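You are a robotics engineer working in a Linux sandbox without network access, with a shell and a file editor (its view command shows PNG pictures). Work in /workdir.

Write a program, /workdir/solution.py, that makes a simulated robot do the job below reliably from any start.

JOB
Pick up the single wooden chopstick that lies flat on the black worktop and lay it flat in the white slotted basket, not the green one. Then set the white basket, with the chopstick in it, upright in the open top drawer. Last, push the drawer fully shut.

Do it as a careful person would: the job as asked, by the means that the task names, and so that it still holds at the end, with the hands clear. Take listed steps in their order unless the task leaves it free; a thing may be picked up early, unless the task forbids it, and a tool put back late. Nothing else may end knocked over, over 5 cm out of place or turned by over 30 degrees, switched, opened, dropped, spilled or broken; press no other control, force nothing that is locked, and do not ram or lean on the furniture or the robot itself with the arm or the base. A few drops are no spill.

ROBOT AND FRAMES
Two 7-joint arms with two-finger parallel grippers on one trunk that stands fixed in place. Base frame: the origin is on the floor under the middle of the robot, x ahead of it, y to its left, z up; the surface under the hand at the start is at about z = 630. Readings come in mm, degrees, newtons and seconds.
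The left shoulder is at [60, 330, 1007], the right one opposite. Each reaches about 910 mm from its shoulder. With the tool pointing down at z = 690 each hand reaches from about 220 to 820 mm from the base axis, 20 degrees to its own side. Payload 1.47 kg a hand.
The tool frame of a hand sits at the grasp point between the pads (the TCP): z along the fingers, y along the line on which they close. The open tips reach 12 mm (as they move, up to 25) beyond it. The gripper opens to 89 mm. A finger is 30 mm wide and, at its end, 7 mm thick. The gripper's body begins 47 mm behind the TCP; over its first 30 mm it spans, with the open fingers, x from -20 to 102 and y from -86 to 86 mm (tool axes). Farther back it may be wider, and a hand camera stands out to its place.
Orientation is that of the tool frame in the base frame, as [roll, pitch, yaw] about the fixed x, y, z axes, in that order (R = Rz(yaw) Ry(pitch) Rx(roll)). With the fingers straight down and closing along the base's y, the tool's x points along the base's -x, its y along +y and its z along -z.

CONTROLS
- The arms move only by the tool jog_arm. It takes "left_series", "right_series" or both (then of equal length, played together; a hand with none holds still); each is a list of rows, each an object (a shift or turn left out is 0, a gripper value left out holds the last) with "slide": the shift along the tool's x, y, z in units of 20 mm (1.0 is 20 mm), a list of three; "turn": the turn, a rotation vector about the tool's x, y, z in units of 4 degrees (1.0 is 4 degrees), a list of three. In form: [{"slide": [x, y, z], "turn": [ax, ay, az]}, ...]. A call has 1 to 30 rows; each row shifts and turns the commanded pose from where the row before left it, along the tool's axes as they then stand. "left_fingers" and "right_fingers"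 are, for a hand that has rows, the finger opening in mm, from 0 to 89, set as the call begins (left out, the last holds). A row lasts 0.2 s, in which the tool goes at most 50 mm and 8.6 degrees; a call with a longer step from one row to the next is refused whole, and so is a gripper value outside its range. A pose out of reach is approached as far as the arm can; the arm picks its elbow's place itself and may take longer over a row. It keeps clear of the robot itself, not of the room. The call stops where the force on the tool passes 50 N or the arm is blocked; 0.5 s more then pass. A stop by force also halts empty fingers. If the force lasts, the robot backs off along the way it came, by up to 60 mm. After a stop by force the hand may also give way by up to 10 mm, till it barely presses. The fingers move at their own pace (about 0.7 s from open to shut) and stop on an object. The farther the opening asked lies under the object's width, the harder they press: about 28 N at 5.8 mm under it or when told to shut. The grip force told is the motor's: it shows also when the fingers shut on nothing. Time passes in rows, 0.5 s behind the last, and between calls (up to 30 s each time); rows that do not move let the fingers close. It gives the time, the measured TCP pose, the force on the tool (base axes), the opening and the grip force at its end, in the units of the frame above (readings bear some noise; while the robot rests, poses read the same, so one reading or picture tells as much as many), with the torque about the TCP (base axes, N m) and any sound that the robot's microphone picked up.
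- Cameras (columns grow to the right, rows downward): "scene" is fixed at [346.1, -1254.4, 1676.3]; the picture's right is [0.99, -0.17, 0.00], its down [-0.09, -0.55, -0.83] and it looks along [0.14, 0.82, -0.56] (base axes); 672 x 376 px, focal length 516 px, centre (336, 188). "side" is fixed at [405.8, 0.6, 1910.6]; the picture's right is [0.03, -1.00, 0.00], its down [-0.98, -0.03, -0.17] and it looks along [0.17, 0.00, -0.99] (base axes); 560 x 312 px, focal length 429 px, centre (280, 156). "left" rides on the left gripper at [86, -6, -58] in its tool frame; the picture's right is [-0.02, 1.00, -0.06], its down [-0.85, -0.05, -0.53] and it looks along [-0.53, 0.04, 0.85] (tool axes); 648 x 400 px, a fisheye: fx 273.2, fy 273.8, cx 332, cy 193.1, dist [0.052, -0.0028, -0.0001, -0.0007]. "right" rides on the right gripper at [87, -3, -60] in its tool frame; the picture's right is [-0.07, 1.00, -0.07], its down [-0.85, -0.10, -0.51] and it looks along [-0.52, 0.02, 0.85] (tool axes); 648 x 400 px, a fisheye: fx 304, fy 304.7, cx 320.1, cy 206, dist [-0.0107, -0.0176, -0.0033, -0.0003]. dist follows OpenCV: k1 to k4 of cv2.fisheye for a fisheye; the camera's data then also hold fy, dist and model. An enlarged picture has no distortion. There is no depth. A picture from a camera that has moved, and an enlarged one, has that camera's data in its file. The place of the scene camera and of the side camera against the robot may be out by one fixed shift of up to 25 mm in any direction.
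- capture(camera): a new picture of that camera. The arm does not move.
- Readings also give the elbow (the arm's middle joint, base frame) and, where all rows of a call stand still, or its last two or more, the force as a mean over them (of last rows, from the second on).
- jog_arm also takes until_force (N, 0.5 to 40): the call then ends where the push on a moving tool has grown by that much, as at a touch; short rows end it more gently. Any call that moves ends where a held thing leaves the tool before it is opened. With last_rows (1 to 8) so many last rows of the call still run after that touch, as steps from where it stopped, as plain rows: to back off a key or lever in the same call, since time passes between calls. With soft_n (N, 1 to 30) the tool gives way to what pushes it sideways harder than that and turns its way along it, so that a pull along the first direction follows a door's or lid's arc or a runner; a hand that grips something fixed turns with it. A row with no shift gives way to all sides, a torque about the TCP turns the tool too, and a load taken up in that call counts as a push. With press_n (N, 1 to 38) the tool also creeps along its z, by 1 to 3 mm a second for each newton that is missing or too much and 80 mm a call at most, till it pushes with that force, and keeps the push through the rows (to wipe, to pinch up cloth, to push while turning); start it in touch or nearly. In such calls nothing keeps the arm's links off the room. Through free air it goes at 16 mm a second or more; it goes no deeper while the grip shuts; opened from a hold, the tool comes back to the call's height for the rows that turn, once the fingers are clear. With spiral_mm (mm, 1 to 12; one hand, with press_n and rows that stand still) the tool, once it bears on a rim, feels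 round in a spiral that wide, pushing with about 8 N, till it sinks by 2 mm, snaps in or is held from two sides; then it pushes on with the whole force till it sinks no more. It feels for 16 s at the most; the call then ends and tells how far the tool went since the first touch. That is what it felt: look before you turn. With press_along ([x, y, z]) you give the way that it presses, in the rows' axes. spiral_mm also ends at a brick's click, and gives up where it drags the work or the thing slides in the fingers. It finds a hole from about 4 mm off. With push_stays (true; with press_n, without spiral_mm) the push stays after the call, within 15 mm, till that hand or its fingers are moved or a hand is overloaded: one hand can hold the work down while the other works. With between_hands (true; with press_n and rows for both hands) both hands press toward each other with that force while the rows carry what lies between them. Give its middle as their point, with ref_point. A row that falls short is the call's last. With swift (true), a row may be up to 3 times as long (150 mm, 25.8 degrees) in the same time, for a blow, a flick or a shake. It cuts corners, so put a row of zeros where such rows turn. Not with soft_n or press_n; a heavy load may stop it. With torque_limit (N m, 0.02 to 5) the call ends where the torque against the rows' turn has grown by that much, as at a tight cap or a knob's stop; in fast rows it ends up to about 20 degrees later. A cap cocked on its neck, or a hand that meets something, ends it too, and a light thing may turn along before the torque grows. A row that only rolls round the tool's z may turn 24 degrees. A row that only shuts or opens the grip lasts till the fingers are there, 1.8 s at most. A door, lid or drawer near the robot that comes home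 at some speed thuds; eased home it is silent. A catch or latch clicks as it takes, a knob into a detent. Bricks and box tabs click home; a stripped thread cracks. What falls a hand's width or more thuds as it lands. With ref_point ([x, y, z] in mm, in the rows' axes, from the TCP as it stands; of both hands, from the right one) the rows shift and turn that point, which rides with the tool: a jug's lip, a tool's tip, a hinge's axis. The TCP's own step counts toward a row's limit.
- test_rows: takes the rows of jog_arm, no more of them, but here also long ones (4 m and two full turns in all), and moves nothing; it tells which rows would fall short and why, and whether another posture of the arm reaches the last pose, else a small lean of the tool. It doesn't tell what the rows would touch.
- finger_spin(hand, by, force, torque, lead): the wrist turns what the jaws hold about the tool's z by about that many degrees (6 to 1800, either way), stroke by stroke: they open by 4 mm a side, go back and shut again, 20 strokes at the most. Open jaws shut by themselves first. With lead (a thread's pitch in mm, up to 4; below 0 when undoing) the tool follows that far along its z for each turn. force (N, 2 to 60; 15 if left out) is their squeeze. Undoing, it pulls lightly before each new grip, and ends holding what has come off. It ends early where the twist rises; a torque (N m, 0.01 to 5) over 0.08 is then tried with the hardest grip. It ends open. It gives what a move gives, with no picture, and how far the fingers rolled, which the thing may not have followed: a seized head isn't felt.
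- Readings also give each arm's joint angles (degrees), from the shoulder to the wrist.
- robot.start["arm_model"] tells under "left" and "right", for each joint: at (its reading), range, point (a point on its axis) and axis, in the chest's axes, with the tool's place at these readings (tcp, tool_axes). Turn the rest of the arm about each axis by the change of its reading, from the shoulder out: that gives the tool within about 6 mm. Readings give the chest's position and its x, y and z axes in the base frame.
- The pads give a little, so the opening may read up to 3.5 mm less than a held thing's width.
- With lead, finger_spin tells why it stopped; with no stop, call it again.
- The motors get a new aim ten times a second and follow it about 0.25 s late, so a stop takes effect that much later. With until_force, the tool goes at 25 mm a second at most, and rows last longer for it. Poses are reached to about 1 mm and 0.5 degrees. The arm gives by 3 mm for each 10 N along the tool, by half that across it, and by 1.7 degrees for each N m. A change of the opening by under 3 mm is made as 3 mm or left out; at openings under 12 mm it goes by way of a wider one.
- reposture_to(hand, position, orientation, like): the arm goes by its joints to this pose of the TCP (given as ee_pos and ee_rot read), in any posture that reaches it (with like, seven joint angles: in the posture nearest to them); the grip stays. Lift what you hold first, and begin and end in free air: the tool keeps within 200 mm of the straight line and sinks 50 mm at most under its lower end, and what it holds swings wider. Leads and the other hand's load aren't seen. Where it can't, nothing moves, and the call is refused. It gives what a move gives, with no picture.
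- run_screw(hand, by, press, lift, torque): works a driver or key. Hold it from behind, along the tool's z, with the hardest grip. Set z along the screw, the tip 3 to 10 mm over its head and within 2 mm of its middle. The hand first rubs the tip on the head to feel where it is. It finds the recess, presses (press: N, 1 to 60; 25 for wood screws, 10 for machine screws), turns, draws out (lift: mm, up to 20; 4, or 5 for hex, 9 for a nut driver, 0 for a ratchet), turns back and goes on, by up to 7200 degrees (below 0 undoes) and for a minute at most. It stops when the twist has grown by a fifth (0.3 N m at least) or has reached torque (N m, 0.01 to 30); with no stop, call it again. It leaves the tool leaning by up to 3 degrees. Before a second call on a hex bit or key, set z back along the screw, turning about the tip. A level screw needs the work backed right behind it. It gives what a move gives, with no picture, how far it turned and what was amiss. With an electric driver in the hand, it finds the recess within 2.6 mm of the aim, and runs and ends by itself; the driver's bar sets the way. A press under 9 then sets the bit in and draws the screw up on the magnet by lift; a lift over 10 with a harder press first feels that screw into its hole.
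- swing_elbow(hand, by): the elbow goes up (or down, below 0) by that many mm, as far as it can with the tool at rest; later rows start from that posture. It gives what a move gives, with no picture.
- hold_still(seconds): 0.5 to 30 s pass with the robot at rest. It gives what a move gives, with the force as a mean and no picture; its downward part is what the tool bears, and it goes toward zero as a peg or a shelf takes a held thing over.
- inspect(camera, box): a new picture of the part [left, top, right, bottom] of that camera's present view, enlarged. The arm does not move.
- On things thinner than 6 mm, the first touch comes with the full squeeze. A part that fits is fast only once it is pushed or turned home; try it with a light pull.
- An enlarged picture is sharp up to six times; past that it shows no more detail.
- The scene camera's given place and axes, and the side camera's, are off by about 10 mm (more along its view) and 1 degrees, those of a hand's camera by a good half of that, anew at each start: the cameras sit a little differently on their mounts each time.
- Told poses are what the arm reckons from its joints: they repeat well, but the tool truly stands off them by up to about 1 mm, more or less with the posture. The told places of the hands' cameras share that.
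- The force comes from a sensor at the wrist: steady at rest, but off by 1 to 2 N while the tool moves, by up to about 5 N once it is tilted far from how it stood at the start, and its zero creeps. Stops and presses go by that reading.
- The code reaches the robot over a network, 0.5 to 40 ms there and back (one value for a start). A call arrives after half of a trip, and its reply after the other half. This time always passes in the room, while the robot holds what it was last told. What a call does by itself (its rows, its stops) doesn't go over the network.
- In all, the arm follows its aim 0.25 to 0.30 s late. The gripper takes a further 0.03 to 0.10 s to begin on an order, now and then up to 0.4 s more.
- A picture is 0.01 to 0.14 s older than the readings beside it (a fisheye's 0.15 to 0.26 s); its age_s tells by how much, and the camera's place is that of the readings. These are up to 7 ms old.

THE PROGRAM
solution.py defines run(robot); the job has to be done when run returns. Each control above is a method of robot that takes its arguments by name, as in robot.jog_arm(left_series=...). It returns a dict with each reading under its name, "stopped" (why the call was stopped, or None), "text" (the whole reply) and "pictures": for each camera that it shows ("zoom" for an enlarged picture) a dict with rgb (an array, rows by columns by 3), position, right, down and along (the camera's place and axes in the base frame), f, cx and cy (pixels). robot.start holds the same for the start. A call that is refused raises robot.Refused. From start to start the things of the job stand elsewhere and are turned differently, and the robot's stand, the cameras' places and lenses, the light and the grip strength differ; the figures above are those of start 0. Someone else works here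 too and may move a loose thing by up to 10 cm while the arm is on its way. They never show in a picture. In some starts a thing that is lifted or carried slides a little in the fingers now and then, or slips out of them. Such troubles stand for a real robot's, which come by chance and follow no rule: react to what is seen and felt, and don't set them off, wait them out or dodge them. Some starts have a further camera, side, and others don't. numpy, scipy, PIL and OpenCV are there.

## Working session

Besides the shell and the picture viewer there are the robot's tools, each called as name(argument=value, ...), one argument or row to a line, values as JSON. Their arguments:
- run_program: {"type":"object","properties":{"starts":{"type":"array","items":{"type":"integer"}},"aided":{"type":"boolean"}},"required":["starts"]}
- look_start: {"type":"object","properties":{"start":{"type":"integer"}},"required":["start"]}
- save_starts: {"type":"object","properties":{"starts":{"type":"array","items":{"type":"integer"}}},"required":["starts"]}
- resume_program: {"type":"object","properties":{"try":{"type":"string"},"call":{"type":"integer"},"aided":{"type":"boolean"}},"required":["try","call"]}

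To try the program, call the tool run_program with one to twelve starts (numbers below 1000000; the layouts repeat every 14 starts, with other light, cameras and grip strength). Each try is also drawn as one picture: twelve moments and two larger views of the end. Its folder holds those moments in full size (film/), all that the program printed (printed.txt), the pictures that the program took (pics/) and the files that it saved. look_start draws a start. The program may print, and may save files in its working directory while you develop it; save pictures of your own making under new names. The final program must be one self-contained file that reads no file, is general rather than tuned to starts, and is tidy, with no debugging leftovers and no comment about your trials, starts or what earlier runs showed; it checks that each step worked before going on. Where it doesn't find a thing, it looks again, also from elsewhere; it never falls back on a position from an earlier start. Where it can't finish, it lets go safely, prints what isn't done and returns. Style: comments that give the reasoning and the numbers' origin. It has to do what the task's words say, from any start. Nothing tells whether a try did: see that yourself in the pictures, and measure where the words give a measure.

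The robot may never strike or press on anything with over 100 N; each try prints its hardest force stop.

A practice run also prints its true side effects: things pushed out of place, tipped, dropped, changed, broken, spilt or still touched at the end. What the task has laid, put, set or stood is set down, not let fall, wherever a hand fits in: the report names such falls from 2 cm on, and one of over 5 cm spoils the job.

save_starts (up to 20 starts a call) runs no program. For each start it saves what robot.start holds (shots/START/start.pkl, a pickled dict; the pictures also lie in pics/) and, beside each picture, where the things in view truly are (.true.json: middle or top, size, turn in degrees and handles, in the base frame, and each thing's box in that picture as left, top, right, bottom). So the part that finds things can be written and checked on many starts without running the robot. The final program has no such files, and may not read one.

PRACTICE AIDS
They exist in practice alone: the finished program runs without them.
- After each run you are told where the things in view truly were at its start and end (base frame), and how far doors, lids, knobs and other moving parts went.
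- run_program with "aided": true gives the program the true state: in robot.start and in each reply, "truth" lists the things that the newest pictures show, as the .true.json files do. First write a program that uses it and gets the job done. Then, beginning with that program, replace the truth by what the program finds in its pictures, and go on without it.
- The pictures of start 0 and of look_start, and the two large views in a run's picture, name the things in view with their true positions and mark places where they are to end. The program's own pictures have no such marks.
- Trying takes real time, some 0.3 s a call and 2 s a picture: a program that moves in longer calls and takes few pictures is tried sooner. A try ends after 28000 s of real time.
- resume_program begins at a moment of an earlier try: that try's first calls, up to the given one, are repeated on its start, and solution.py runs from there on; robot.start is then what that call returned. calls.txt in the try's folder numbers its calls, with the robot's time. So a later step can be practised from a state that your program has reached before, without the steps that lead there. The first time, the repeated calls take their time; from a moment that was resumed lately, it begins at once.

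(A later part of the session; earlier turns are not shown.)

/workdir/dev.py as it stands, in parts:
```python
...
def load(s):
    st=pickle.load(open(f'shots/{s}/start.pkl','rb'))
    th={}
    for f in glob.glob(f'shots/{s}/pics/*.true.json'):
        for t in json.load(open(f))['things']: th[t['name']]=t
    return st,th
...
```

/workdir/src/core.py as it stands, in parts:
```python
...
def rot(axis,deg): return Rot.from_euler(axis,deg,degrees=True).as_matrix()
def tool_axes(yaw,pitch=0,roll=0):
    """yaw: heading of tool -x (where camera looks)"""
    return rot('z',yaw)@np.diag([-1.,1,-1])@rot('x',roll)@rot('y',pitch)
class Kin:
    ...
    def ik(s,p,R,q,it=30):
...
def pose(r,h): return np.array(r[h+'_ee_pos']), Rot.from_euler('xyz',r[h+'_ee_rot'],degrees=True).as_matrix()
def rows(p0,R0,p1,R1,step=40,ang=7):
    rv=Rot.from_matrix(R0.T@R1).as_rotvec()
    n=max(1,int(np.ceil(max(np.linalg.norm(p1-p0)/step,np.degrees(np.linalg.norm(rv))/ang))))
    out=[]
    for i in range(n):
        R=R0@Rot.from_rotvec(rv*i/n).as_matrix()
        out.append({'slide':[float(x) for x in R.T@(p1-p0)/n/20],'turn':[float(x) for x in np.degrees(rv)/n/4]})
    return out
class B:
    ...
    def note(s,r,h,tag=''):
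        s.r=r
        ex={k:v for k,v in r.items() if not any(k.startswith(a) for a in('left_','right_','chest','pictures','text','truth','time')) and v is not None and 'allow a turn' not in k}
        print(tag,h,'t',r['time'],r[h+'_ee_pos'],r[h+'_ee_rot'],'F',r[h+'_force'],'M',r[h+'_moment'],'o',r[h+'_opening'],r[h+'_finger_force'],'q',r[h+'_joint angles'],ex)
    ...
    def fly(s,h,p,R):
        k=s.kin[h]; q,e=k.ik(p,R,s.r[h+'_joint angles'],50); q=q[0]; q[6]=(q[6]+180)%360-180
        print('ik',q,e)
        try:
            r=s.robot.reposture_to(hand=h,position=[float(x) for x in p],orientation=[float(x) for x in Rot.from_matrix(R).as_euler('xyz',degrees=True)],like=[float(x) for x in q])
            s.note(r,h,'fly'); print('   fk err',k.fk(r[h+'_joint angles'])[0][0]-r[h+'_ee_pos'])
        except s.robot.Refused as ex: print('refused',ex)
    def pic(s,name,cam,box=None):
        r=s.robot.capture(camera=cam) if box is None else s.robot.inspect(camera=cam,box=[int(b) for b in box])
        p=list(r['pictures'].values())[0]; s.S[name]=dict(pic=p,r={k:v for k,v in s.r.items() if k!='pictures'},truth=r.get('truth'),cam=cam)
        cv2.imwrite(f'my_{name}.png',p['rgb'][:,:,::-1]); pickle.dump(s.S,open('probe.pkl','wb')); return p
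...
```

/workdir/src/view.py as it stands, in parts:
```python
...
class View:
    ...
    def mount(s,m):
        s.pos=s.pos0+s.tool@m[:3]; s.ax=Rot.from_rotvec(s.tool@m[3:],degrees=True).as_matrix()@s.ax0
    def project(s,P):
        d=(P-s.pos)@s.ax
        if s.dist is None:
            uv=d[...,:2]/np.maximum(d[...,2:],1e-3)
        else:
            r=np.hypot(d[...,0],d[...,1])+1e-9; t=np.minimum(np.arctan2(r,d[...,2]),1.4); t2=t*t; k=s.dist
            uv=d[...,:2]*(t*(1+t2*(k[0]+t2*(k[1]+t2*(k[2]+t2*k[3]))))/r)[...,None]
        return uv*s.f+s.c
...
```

View /workdir/viz/a.png

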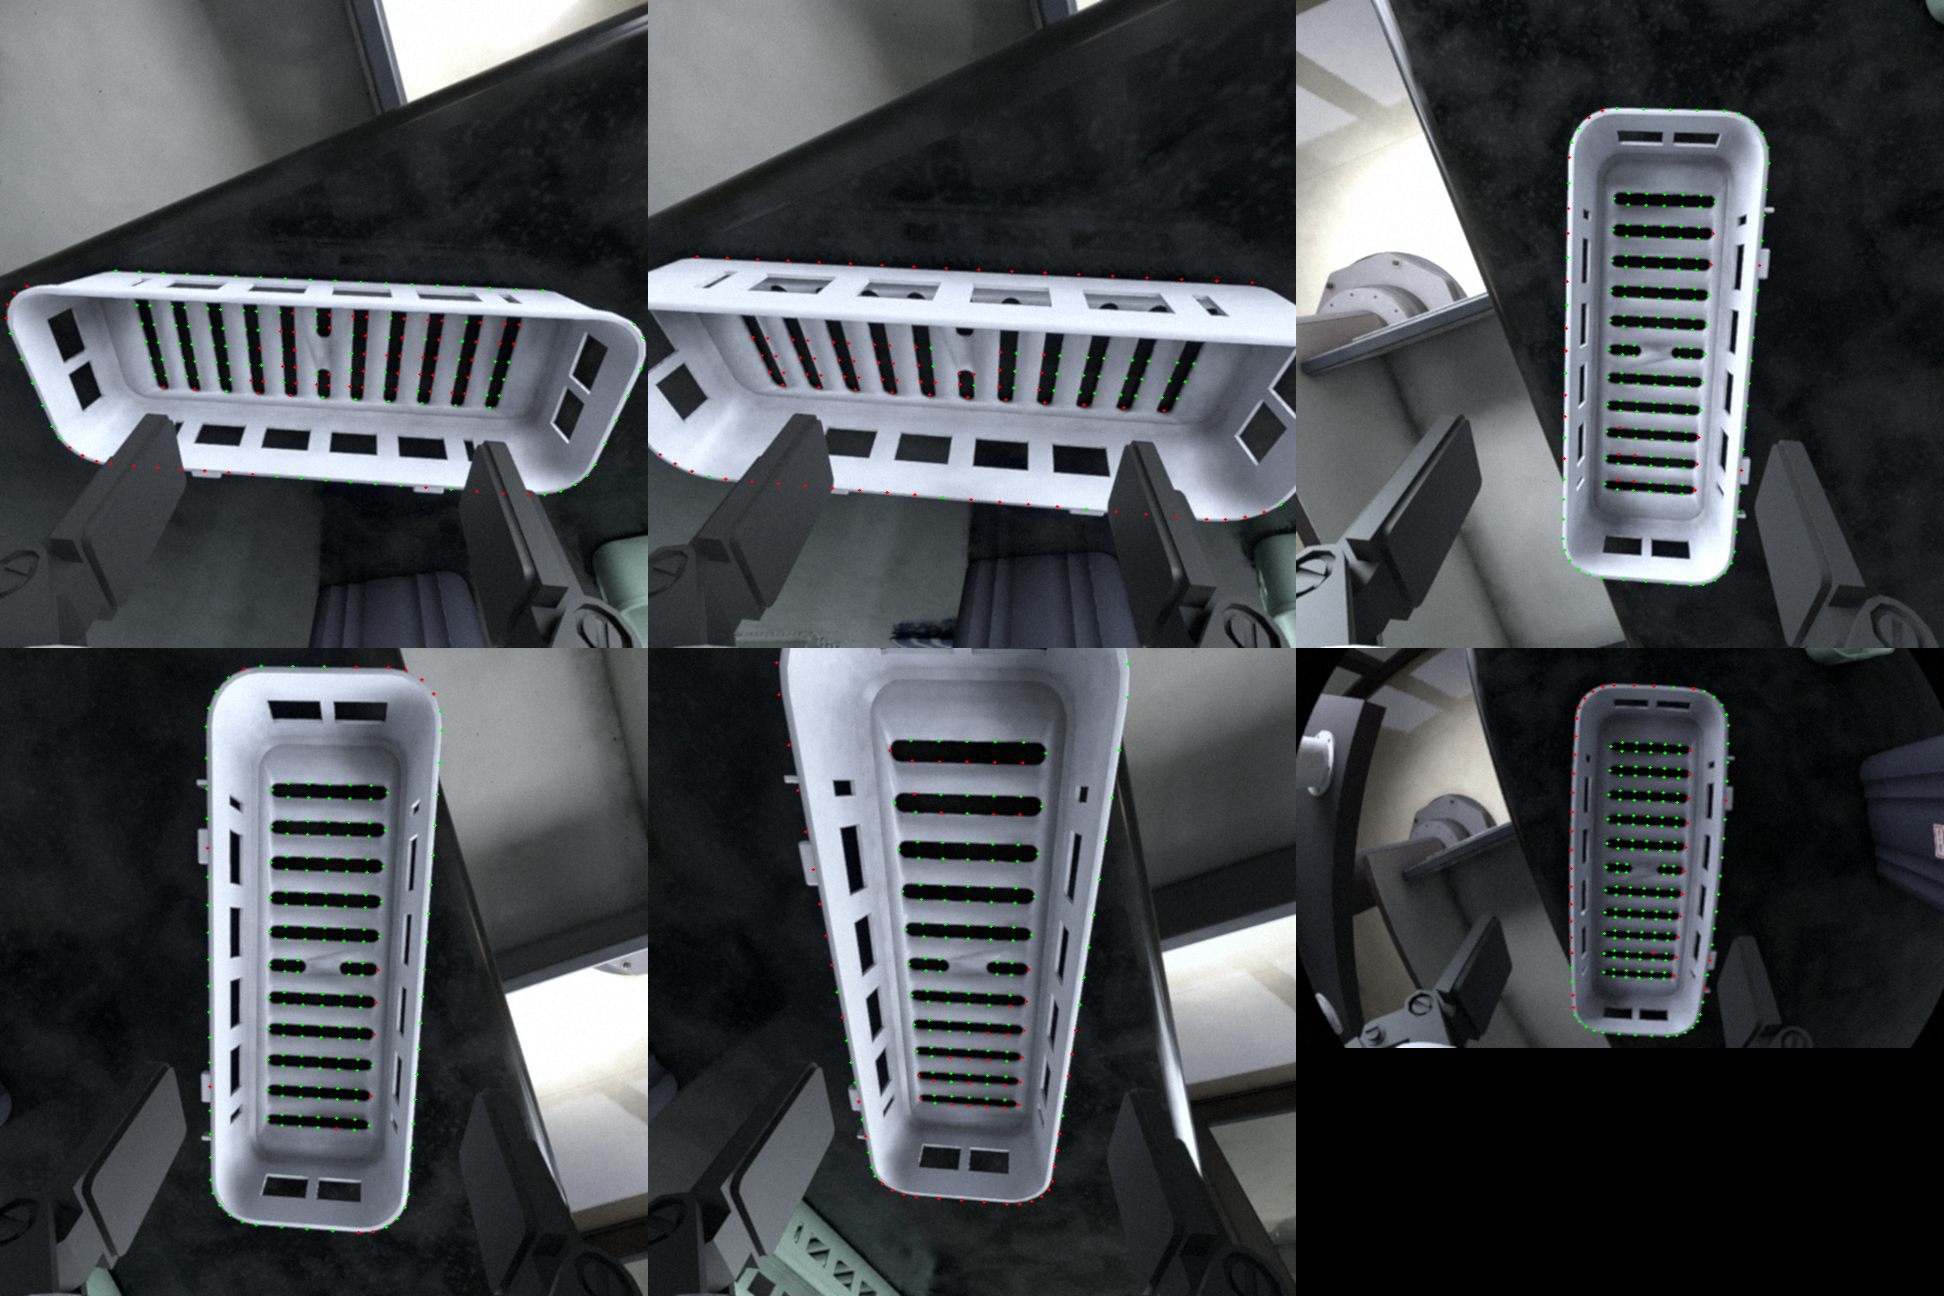

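```bash
cd /workdir; cat > t_f.py <<'E'
import sys; sys.path.insert(0,'src')
from fit0 import *; import pickle
S=pickle.load(open('runs/003_start4/probe.pkl','rb'))
m=np.array([2.8,4.95,-9.3,-0.37,-0.42,0.1])
ims=[]
for k in ('bz3','bz1','bz4'):
    r=S[k]['r'];R=Rot.from_euler('xyz',r['left_ee_rot'],degrees=True).as_matrix();p=np.array(r['left_ee_pos'])
    v=View(S[k]['pic'],R); v.mount(m); print((v.pos0-p)@R)
    z=3; im=cv2.resize((255*(v.rgb[:,:,::-1]/255)**0.55).astype(np.uint8),None,fx=z,fy=z,interpolation=cv2.INTER_CUBIC)
    for s in(1,-1):
        for x in(15,-15):
            for y in(44.45,51.45):
                for zz in (12,-20):
                    u=v.project(R@[x,s*y,zz]+p); cv2.circle(im,tuple(np.round((u+.5)*z).astype(int)),3,(0,0,255),-1)
    ims.append(im[390*z:])
cv2.imwrite('viz/a.png',np.vstack(ims))
E
python3 t_f.py
```

```text
[ 87.37872082   2.85912231 -59.7243214 ]
[ 87.35075103   2.67588444 -59.39542017]
[ 87.48253788   2.93789004 -59.58417884]
```

View /workdir/viz/a.png

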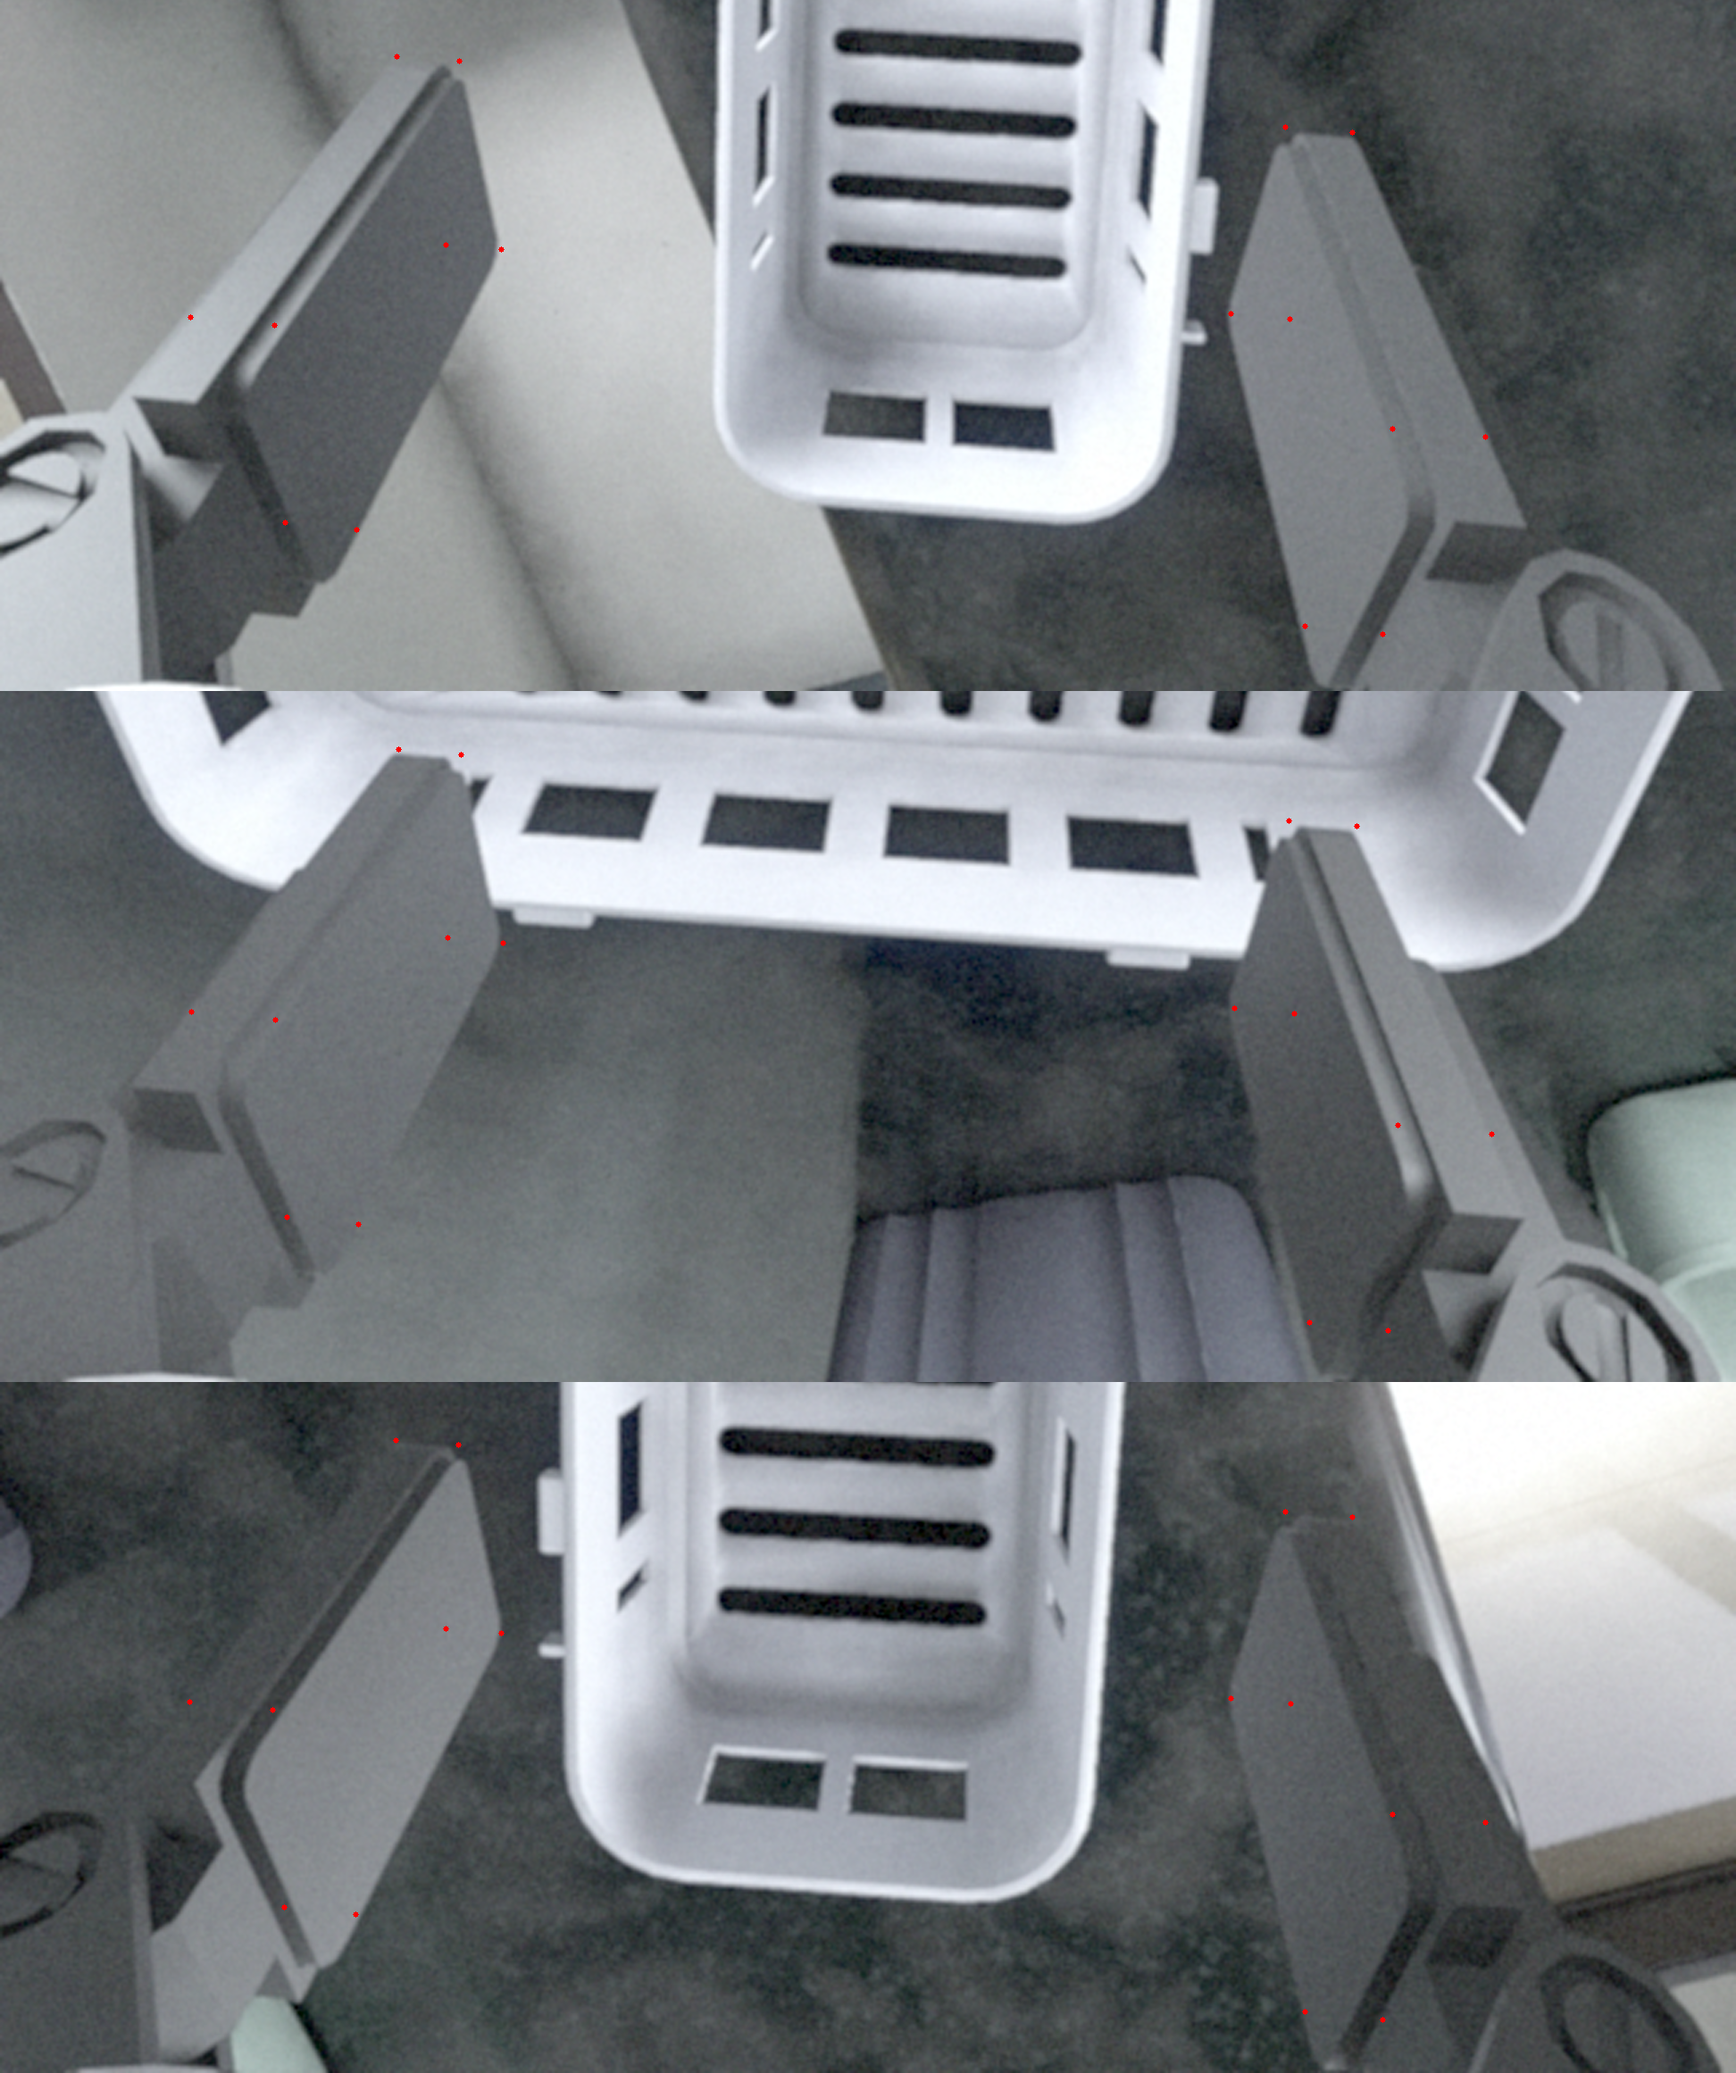

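```bash
cd /workdir; cat src/core.py - > solution.py <<'E'
def run(robot):
    b=B(robot)
    d=b.T['top drawer']; hd=np.array(d['handles'][0]); c=np.array(b.T['top drawer inside']['top'])
    u=(c-hd)[:2]; a=np.degrees(np.arctan2(u[1],u[0])); K=rot('z',a); zt=c[2]+220
    o=np.array([hd[0],hd[1],zt])+K[:,0]*d['now']
    kit=lambda *p:o+K@p
    ser={}
    for h in('left','right'):
        p,R=pose(b.r,h); ser[h+'_series']=rows(p,R,p+[0,0,-20],tool_axes(0,-25))
    n=max(map(len,ser.values()))
    for k in ser: ser[k]+=[{}]*(n-len(ser[k]))
    r=robot.jog_arm(**ser); b.note(r,'left'); b.note(r,'right')
    b.pic('Lcal','left'); b.pic('Rcal','right')
    b.fly('left',kit(-70,520,320),tool_axes(a,18)); b.pic('survey','left')
    b.fly('right',kit(-140,0,200),tool_axes(a,-15)); b.pic('R1','right'); b.pic('R1z','right',[124,0,524,400])
    b.fly('right',kit(-230,-40,180),tool_axes(a+35,10)); b.pic('R2','right')
    b.fly('right',kit(-150,60,170),tool_axes(a+5,0,-15)); b.pic('R3','right')
    b.fly('right',np.array([300,-560,1120]),tool_axes(-10))
    k=b.kin['left']
    for name in('chopstick','slotted basket'):
        t=b.T[name]; c=np.array(t['centre']); c[2]=zt
        rad=c[:2]-[60,330]; az=np.degrees(np.arctan2(rad[1],rad[0]))
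        for i,(dy,pit,dist) in enumerate([(0,15,260),(50,5,230)]):
            for lean in (0,10,20,30):
                R=Rot.from_rotvec(rot('z',az)@[0,-lean,0],degrees=True).as_matrix()@tool_axes(az+dy,pit); al=R@np.array([-0.35,0,0.937]); p=c-al*dist-R@np.array([87,0,-60])
                q,e=k.ik(p,R,b.r['left_joint angles'],50)
                if e[0]<0.5 and q[0,3]>32: break
            b.fly('left',p,R); b.pic(name[:4]+str(i),'left')
E
```

```text
(no output)
```

run_program(
  starts=[0,1,2,3,5,6,7,8,9,10,11,12],
  aided=true,
)

```text
start 0: the program ran to its end; ended at 31 s after 21 calls; force stops 0; side effects: none; picture: runs/004_start0/film.png
truly, at the start (base frame, mm): chopstick middle [784.0, 301.0, 853.0], turned -28.0 degrees; white basket top [702.0, 18.0, 853.0], turned -99.0 degrees; slotted basket middle [706.0, 18.0, 874.0], turned -99.0 degrees; top drawer inside top [558.0, -400.0, 630.0], turned -96.0 degrees; top drawer middle [548.0, -399.0, 663.0], slid to 280.0 (shut 0.0, open 420.0)
truly, at the end (base frame, mm): chopstick middle [784.0, 301.0, 853.0], turned -28.0 degrees; white basket top [702.0, 18.0, 853.0], turned -99.0 degrees; slotted basket middle [706.0, 18.0, 874.0], turned -99.0 degrees; top drawer inside top [558.0, -400.0, 630.0], turned -96.0 degrees; top drawer middle [548.0, -399.0, 663.0], slid to 280.0 (shut 0.0, open 420.0); slotted basket middle [998.0, 7.0, 874.0], turned -93.0 degrees; kitchen scale tare button middle [943.0, 269.0, 869.0], slid to -0.0 (shut 0.0, open 2.0); chopstick middle [965.0, -321.0, 932.0], turned -95.0 degrees; cutlery holder middle [985.0, -294.0, 912.0], turned -96.0 degrees
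truly, parts that move: top drawer slides from 0 (shut) to 420 (open) mm: 280 at the start, 280 to 280 on the way, 280 at the end; kitchen scale tare button slides from 0 (shut) to 2 (open) mm: -0 at the start, -0 to -0 on the way, -0 at the end
 left t 1.4 [317.1, 43.6, 1132.8] [-180.0, 24.9, 180.0] F [-0.1, 0.1, -0.4] M [-0.02, -0.02, 0.02] o 88.9 0.0 q [35.4, -31.3, 18.0, 123.8, -10.8, 70.9, -125.7] {}
 right t 1.4 [408.5, -289.0, 1085.8] [-179.8, 24.9, 179.8] F [-0.2, -0.1, -0.1] M [0.01, -0.03, 0.02] o 88.9 0.0 q [72.3, -63.5, -35.6, 139.1, -50.8, 81.9, -130.2] {}
ik [  25.    43.7  162.5   26.   201.5  145.8 -160.3] [236.8]
refused it found no way there; nothing moved
ik [  27.5  -37.   -28.8  136.1  -21.    63.3 -165.8] [0.]
fly right t 3.2 [434.3, -388.1, 1049.5] [-179.9, 14.9, 174.6] F [-0.2, 0.0, -0.2] M [-0.01, -0.03, 0.02] o 88.9 0.0 q [27.7, -37.0, -29.0, 136.1, -21.2, 63.4, -165.6] {}
   fk err [-0.1 -0.4 -0.2]
ik [ -9.3 -30.   -2.4 133.3  -7.8  84.3 140.5] [0.]
fly right t 9.9 [340.6, -419.2, 1030.0] [179.9, -10.0, -150.5] F [0.2, 0.1, -0.1] M [-0.01, 0.03, 0.0] o 88.9 0.1 q [-11.7, -30.0, -0.5, 133.4, -6.8, 84.3, 139.6] {}
   fk err [-0.4  0.2 -0.2]
ik [ -8.7 -19.8   0.1 128.8  15.5  73.8 167.1] [0.]
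fly right t 11.3 [430.7, -327.1, 1020.2] [165.2, -0.3, 179.6] F [0.2, -0.3, 0.1] M [0.03, 0.0, -0.01] o 88.9 0.1 q [-11.8, -19.6, 3.0, 128.4, 16.2, 74.3, 166.6] {}
   fk err [-0.1  0.2 -0.1]
ik [-42.3 -27.1  -1.1 117.5  -0.5  89.6 146.7] [0.]
fly right t 12.9 [299.5, -560.1, 1120.2] [179.9, 0.0, 170.2] F [0.0, -0.1, 0.1] M [0.01, -0.01, 0.0] o 88.9 0.0 q [-42.7, -27.1, -0.9, 117.5, -0.3, 89.6, 146.4] {}
   fk err [ 0.  -0.1 -0.1]
ik [  2.5  28.2  -0.2  73.8   0.1  63.  179.9] [0.]
fly left t 19.6 [732.7, 303.4, 1026.2] [-180.0, 14.9, 177.8] F [-0.1, 0.0, -0.2] M [0.0, -0.02, 0.02] o 88.9 0.1 q [13.7, 29.1, -16.2, 73.4, 9.2, 63.6, 175.3] {}
   fk err [0.3 0.  1.1]
ik [  -0.1   29.6   -0.2   76.8    5.6   57.2 -135.6] [0.]
fly left t 26.4 [743.6, 318.4, 998.8] [-164.9, 7.8, -131.9] F [-0.3, 0.2, 0.1] M [-0.03, -0.05, 0.02] o 88.9 0.2 q [-1.9, 29.7, 2.1, 76.7, 4.0, 57.3, -134.8] {}
   fk err [-0.1  0.8 -0.3]
ik [  25.7   26.5    0.2   76.4   -0.1   62.1 -179.9] [0.]
fly left t 28.9 [660.2, 41.1, 1025.7] [-180.0, 14.8, 154.2] F [0.1, 0.2, 0.0] M [-0.02, 0.01, 0.01] o 88.9 0.0 q [13.7, 27.5, 16.5, 75.9, -8.9, 62.9, -175.4] {}
   fk err [-0.  -0.2  0.9]
ik [  23.1   50.4    0.1   38.1    4.1   85.  -133.1] [0.]
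fly left t 31.3 [699.9, 38.8, 1004.1] [-172.1, 1.6, -156.1] F [0.0, -0.1, -0.1] M [0.01, -0.01, 0.01] o 88.9 0.0 q [22.8, 49.2, 0.6, 40.3, 3.8, 83.6, -133.2] {}
   fk err [ 0.  -0.1 -0. ]

start 1: the program ran to its end; ended at 34 s after 21 calls; force stops 0; side effects: none; picture: runs/004_start1/film.png
truly, at the start (base frame, mm): chopstick middle [803.0, 350.0, 845.0], turned 89.0 degrees; white basket top [731.0, 93.0, 845.0], turned -171.0 degrees; slotted basket middle [732.0, 89.0, 865.0], turned -171.0 degrees; top drawer inside top [586.0, -288.0, 621.0], turned -92.0 degrees; top drawer middle [575.0, -288.0, 655.0], slid to 280.0 (shut 0.0, open 420.0)
truly, at the end (base frame, mm): chopstick middle [803.0, 350.0, 845.0], turned 89.0 degrees; white basket top [731.0, 93.0, 845.0], turned -171.0 degrees; slotted basket middle [732.0, 89.0, 865.0], turned -171.0 degrees; top drawer inside top [586.0, -288.0, 621.0], turned -92.0 degrees; top drawer middle [575.0, -288.0, 655.0], slid to 280.0 (shut 0.0, open 420.0); slotted basket middle [999.0, 146.0, 865.0], turned -89.0 degrees; kitchen scale tare button middle [888.0, 429.0, 860.0], slid to -0.0 (shut 0.0, open 2.0); chopstick middle [987.0, -183.0, 924.0], turned -92.0 degrees; cutlery holder middle [1005.0, -155.0, 904.0], turned -92.0 degrees; chopstick middle [1000.0, -181.0, 927.0], turned -90.0 degrees; chopstick middle [1005.0, -186.0, 925.0], turned -92.0 degrees; chopstick middle [1016.0, -183.0, 929.0], turned -92.0 degrees; chopstick middle [995.0, -185.0, 925.0], turned 90.0 degrees; chopstick middle [1009.0, -181.0, 928.0], turned 88.0 degrees; chopstick middle [1027.0, -182.0, 927.0], turned -92.0 degrees; chopstick middle [1021.0, -183.0, 924.0], turned 88.0 degrees
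truly, parts that move: top drawer slides from 0 (shut) to 420 (open) mm: 280 at the start, 280 to 280 on the way, 280 at the end; kitchen scale tare button slides from 0 (shut) to 2 (open) mm: -0 at the start, -0 to -0 on the way, -0 at the end
7, -179.8] F [-0.6, -0.9, 0.2] M [0.13, -0.08, 0.05] o 88.7 0.0 q [43.9, -26.3, 2.4, 133.4, -19.9, 56.9, -125.0] {}
 right t 1.4 [350.6, -173.3, 1151.8] [-179.9, 24.9, 179.9] F [0.0, 0.1, -0.2] M [-0.02, -0.01, 0.0] o 88.7 0.0 q [62.2, -45.5, -13.2, 129.4, -29.2, 80.2, -127.1] {}
ik [   9.7   38.9   -0.    26.     3.3  133.1 -170.5] [1.4]
fly left t 4.2 [548.4, 234.0, 1160.8] [-180.0, -18.0, 178.1] F [-0.2, 0.7, 0.6] M [-0.11, -0.05, 0.05] o 88.7 0.1 q [9.3, 38.5, 1.1, 26.6, 2.6, 132.8, -170.3] {}
   fk err [-0.  -0.4 -0.6]
ik [  11.5  -26.3   -3.1  134.4   -4.9   57.2 -167.4] [0.]
fly right t 6.2 [461.1, -283.5, 1040.6] [179.8, 14.8, 178.1] F [0.2, 0.2, 0.2] M [-0.03, 0.04, -0.01] o 88.7 0.1 q [13.3, -26.2, -4.7, 134.2, -5.5, 57.4, -166.9] {}
   fk err [-0.   0.2  0.2]
ik [  5.9 -25.5  -0.5 131.2  -4.9  83.2 153.4] [0.]
fly right t 13.2 [369.7, -320.5, 1020.9] [-179.8, -9.9, -146.9] F [-0.2, 0.6, -0.1] M [-0.09, -0.03, 0.02] o 88.7 0.2 q [2.2, -25.7, 2.6, 131.4, -3.8, 82.9, 152.1] {}
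   fk err [-0.1 -0.3  0.1]
ik [  7.2 -14.8   0.1 126.3  16.2  68.1 178.2] [0.]
fly right t 14.6 [453.1, -223.3, 1011.0] [165.2, -0.1, -176.6] F [0.2, -0.1, 0.3] M [0.0, 0.02, 0.01] o 88.7 0.1 q [-6.4, -15.0, 12.4, 125.9, 19.2, 69.3, 175.3] {}
   fk err [ 0.1 -0.5  0.2]
ik [-42.1 -27.1  -1.2 117.5  -0.5  89.6 146.8] [0.]
fly right t 16.2 [299.5, -560.0, 1120.5] [-180.0, -0.1, 170.2] F [0.3, 0.5, -0.1] M [-0.07, 0.05, 0.0] o 88.7 0.1 q [-42.5, -27.1, -0.9, 117.4, -0.5, 89.7, 146.5] {}
   fk err [0.2 0.  0.1]
ik [ -1.5  33.   -0.   67.8   0.   64.2 180. ] [0.]
fly left t 23.7 [751.4, 348.2, 1017.1] [179.8, 15.0, -178.4] F [-0.9, -0.4, 0.6] M [0.06, -0.13, 0.01] o 88.7 0.1 q [9.5, 33.9, -16.8, 67.8, 10.6, 64.7, 174.9] {}
   fk err [-0.2 -0.1 -0.7]
ik [  -3.9   34.3   -0.3   70.8    5.5   58.4 -135.5] [0.]
fly left t 30.5 [762.3, 364.0, 990.7] [-164.8, 7.9, -128.3] F [-0.4, -0.5, 0.6] M [0.08, -0.04, 0.01] o 88.7 0.0 q [-4.7, 34.5, 0.9, 70.4, 4.8, 58.7, -135.3] {}
   fk err [-0.2  0.1  0.2]
ik [  19.6   25.7    0.2   79.    -0.1   60.3 -180. ] [0.]
fly left t 32.1 [683.1, 106.2, 1017.2] [179.8, 14.9, 160.2] F [-0.9, -0.3, -0.1] M [0.06, -0.13, 0.02] o 88.7 0.1 q [7.1, 26.5, 17.0, 79.0, -9.3, 60.7, -174.9] {}
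   fk err [ 0.1 -0.2  0.1]
ik [  17.1   47.2    0.1   45.1    4.1   81.1 -133.4] [0.]
fly left t 33.7 [724.1, 108.3, 994.9] [-172.3, 1.5, -149.8] F [-0.4, -0.1, -0.1] M [0.01, -0.07, -0.02] o 88.7 0.1 q [17.7, 46.9, -1.4, 45.7, 5.2, 80.7, -133.7] {}
   fk err [-0.   0.3  0.2]

start 2: the program ran to its end; ended at 28 s after 21 calls; force stops 0; side effects: none; picture: runs/004_start2/film.png
truly, at the start (base frame, mm): chopstick middle [170.0, 944.0, 844.0], turned -67.0 degrees; white basket top [379.0, 684.0, 845.0], turned 108.0 degrees; slotted basket middle [376.0, 683.0, 865.0], turned 108.0 degrees; top drawer inside top [657.0, 256.0, 621.0], turned -40.0 degrees; top drawer middle [650.0, 248.0, 655.0], slid to 280.0 (shut 0.0, open 420.0); kitchen scale tare button middle [228.0, 966.0, 860.0], slid to -0.0 (shut 0.0, open 2.0); kitchen scale middle [306.0, 1032.0, 850.0], turned -82.0 degrees
truly, at the end (base frame, mm): chopstick middle [170.0, 944.0, 844.0], turned -67.0 degrees; white basket top [379.0, 684.0, 845.0], turned 108.0 degrees; slotted basket middle [376.0, 683.0, 865.0], turned 108.0 degrees; top drawer inside top [657.0, 256.0, 621.0], turned -40.0 degrees; top drawer middle [650.0, 248.0, 655.0], slid to 280.0 (shut 0.0, open 420.0); slotted basket middle [572.0, 849.0, 865.0], turned -37.0 degrees; kitchen scale tare button middle [228.0, 966.0, 860.0], slid to -0.0 (shut 0.0, open 2.0); kitchen scale middle [306.0, 1032.0, 850.0], turned -82.0 degrees
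truly, parts that move: top drawer slides from 0 (shut) to 420 (open) mm: 280 at the start, 280 to 280 on the way, 280 at the end; kitchen scale tare button slides from 0 (shut) to 2 (open) mm: -0 at the start, -0 to -0 on the way, -0 at the end
 left t 1.4 [67.6, 730.3, 1044.7] [-180.0, 24.8, 179.8] F [0.0, 0.9, -0.8] M [-0.15, -0.02, -0.09] o 88.8 0.1 q [-82.4, -13.6, -18.1, 120.0, 20.7, 78.3, 74.7] {}
 right t 1.4 [462.2, 3.1, 1080.0] [-179.7, 25.1, -179.7] F [-0.1, -0.1, 0.2] M [0.02, 0.04, -0.01] o 88.8 0.1 q [32.1, -5.7, 13.6, 111.4, -19.6, 57.9, -126.2] {}
ik [-54.9 -20.1   1.9 103.1  -0.5 115.  176.4] [0.]
fly left t 4.2 [224.8, 550.3, 1161.4] [179.9, -18.1, -130.3] F [-0.3, -0.3, 0.3] M [0.05, -0.05, 0.02] o 88.8 0.0 q [-59.0, -20.1, 5.0, 103.0, 0.2, 115.1, 175.2] {}
   fk err [ 0.2 -0.1 -0.3]
ik [ 42.9  40.5   0.1  51.7   1.7  72.9 173. ] [0.]
fly right t 10.8 [576.2, 160.8, 1040.7] [-179.7, 15.1, -130.1] F [0.1, -0.1, -0.1] M [0.02, 0.03, -0.01] o 88.8 0.1 q [43.9, 40.3, -1.7, 52.1, 2.8, 72.6, 172.5] {}
   fk err [ 0.7 -0.6  0.5]
ik [ 41.9  46.5   0.   39.2  -6.9 101.6 136.2] [0.]
fly right t 12.3 [549.0, 66.1, 1021.4] [180.0, -9.7, -95.1] F [-0.8, -0.2, -0.1] M [0.01, -0.12, 0.02] o 88.8 0.0 q [41.9, 45.9, -0.3, 40.1, -6.5, 101.0, 135.9] {}
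   fk err [-0.3  0.2  0.7]
ik [ 43.   72.   12.5  26.    3.8 119.4 174.7] [267.8]
refused it found no way there; nothing moved
ik [-36.9 -27.2  -4.9 117.5  -2.3  89.6 148.7] [0.]
fly right t 15.5 [300.1, -559.9, 1120.0] [-179.9, 0.1, 170.1] F [-0.2, -0.2, 0.2] M [0.03, -0.03, 0.0] o 88.8 0.0 q [-37.7, -27.3, -4.4, 117.6, -2.1, 89.5, 148.3] {}
   fk err [-0.3 -0.5  0.1]
ik [-79.8  45.3  -0.1  40.8   0.   98.9 180. ] [0.]
fly left t 17.6 [171.1, 956.3, 1023.2] [-179.9, -5.2, -99.9] F [-0.6, 0.1, -0.7] M [0.03, -0.06, 0.01] o 88.8 0.0 q [-73.0, 46.8, -17.9, 39.5, 12.7, 100.2, 175.7] {}
   fk err [ 0.3 -0.3  0.6]
ik [ -82.6   39.7   -0.1   55.5    3.8   88.2 -133.1] [0.]
fly left t 24.4 [157.5, 959.2, 995.2] [179.8, -5.0, -50.1] F [0.0, 0.3, 0.0] M [-0.04, 0.01, -0.01] o 88.8 0.0 q [-83.2, 39.7, 1.1, 55.4, 2.8, 88.4, -132.5] {}
   fk err [-0.9 -0.2  0.3]
ik [ -48.3   21.7    0.1   78.2   -0.    95.1 -180. ] [0.]
fly left t 26.2 [406.2, 714.8, 1019.6] [179.8, -15.0, -132.0] F [0.3, -0.1, 0.6] M [0.03, 0.02, 0.0] o 88.8 0.1 q [-63.3, 22.8, 20.2, 78.0, -6.8, 95.6, -175.3] {}
   fk err [-0.8  0.2  0.2]
ik [ -51.8    5.     0.1  105.7    3.8   72.8 -134.7] [0.]
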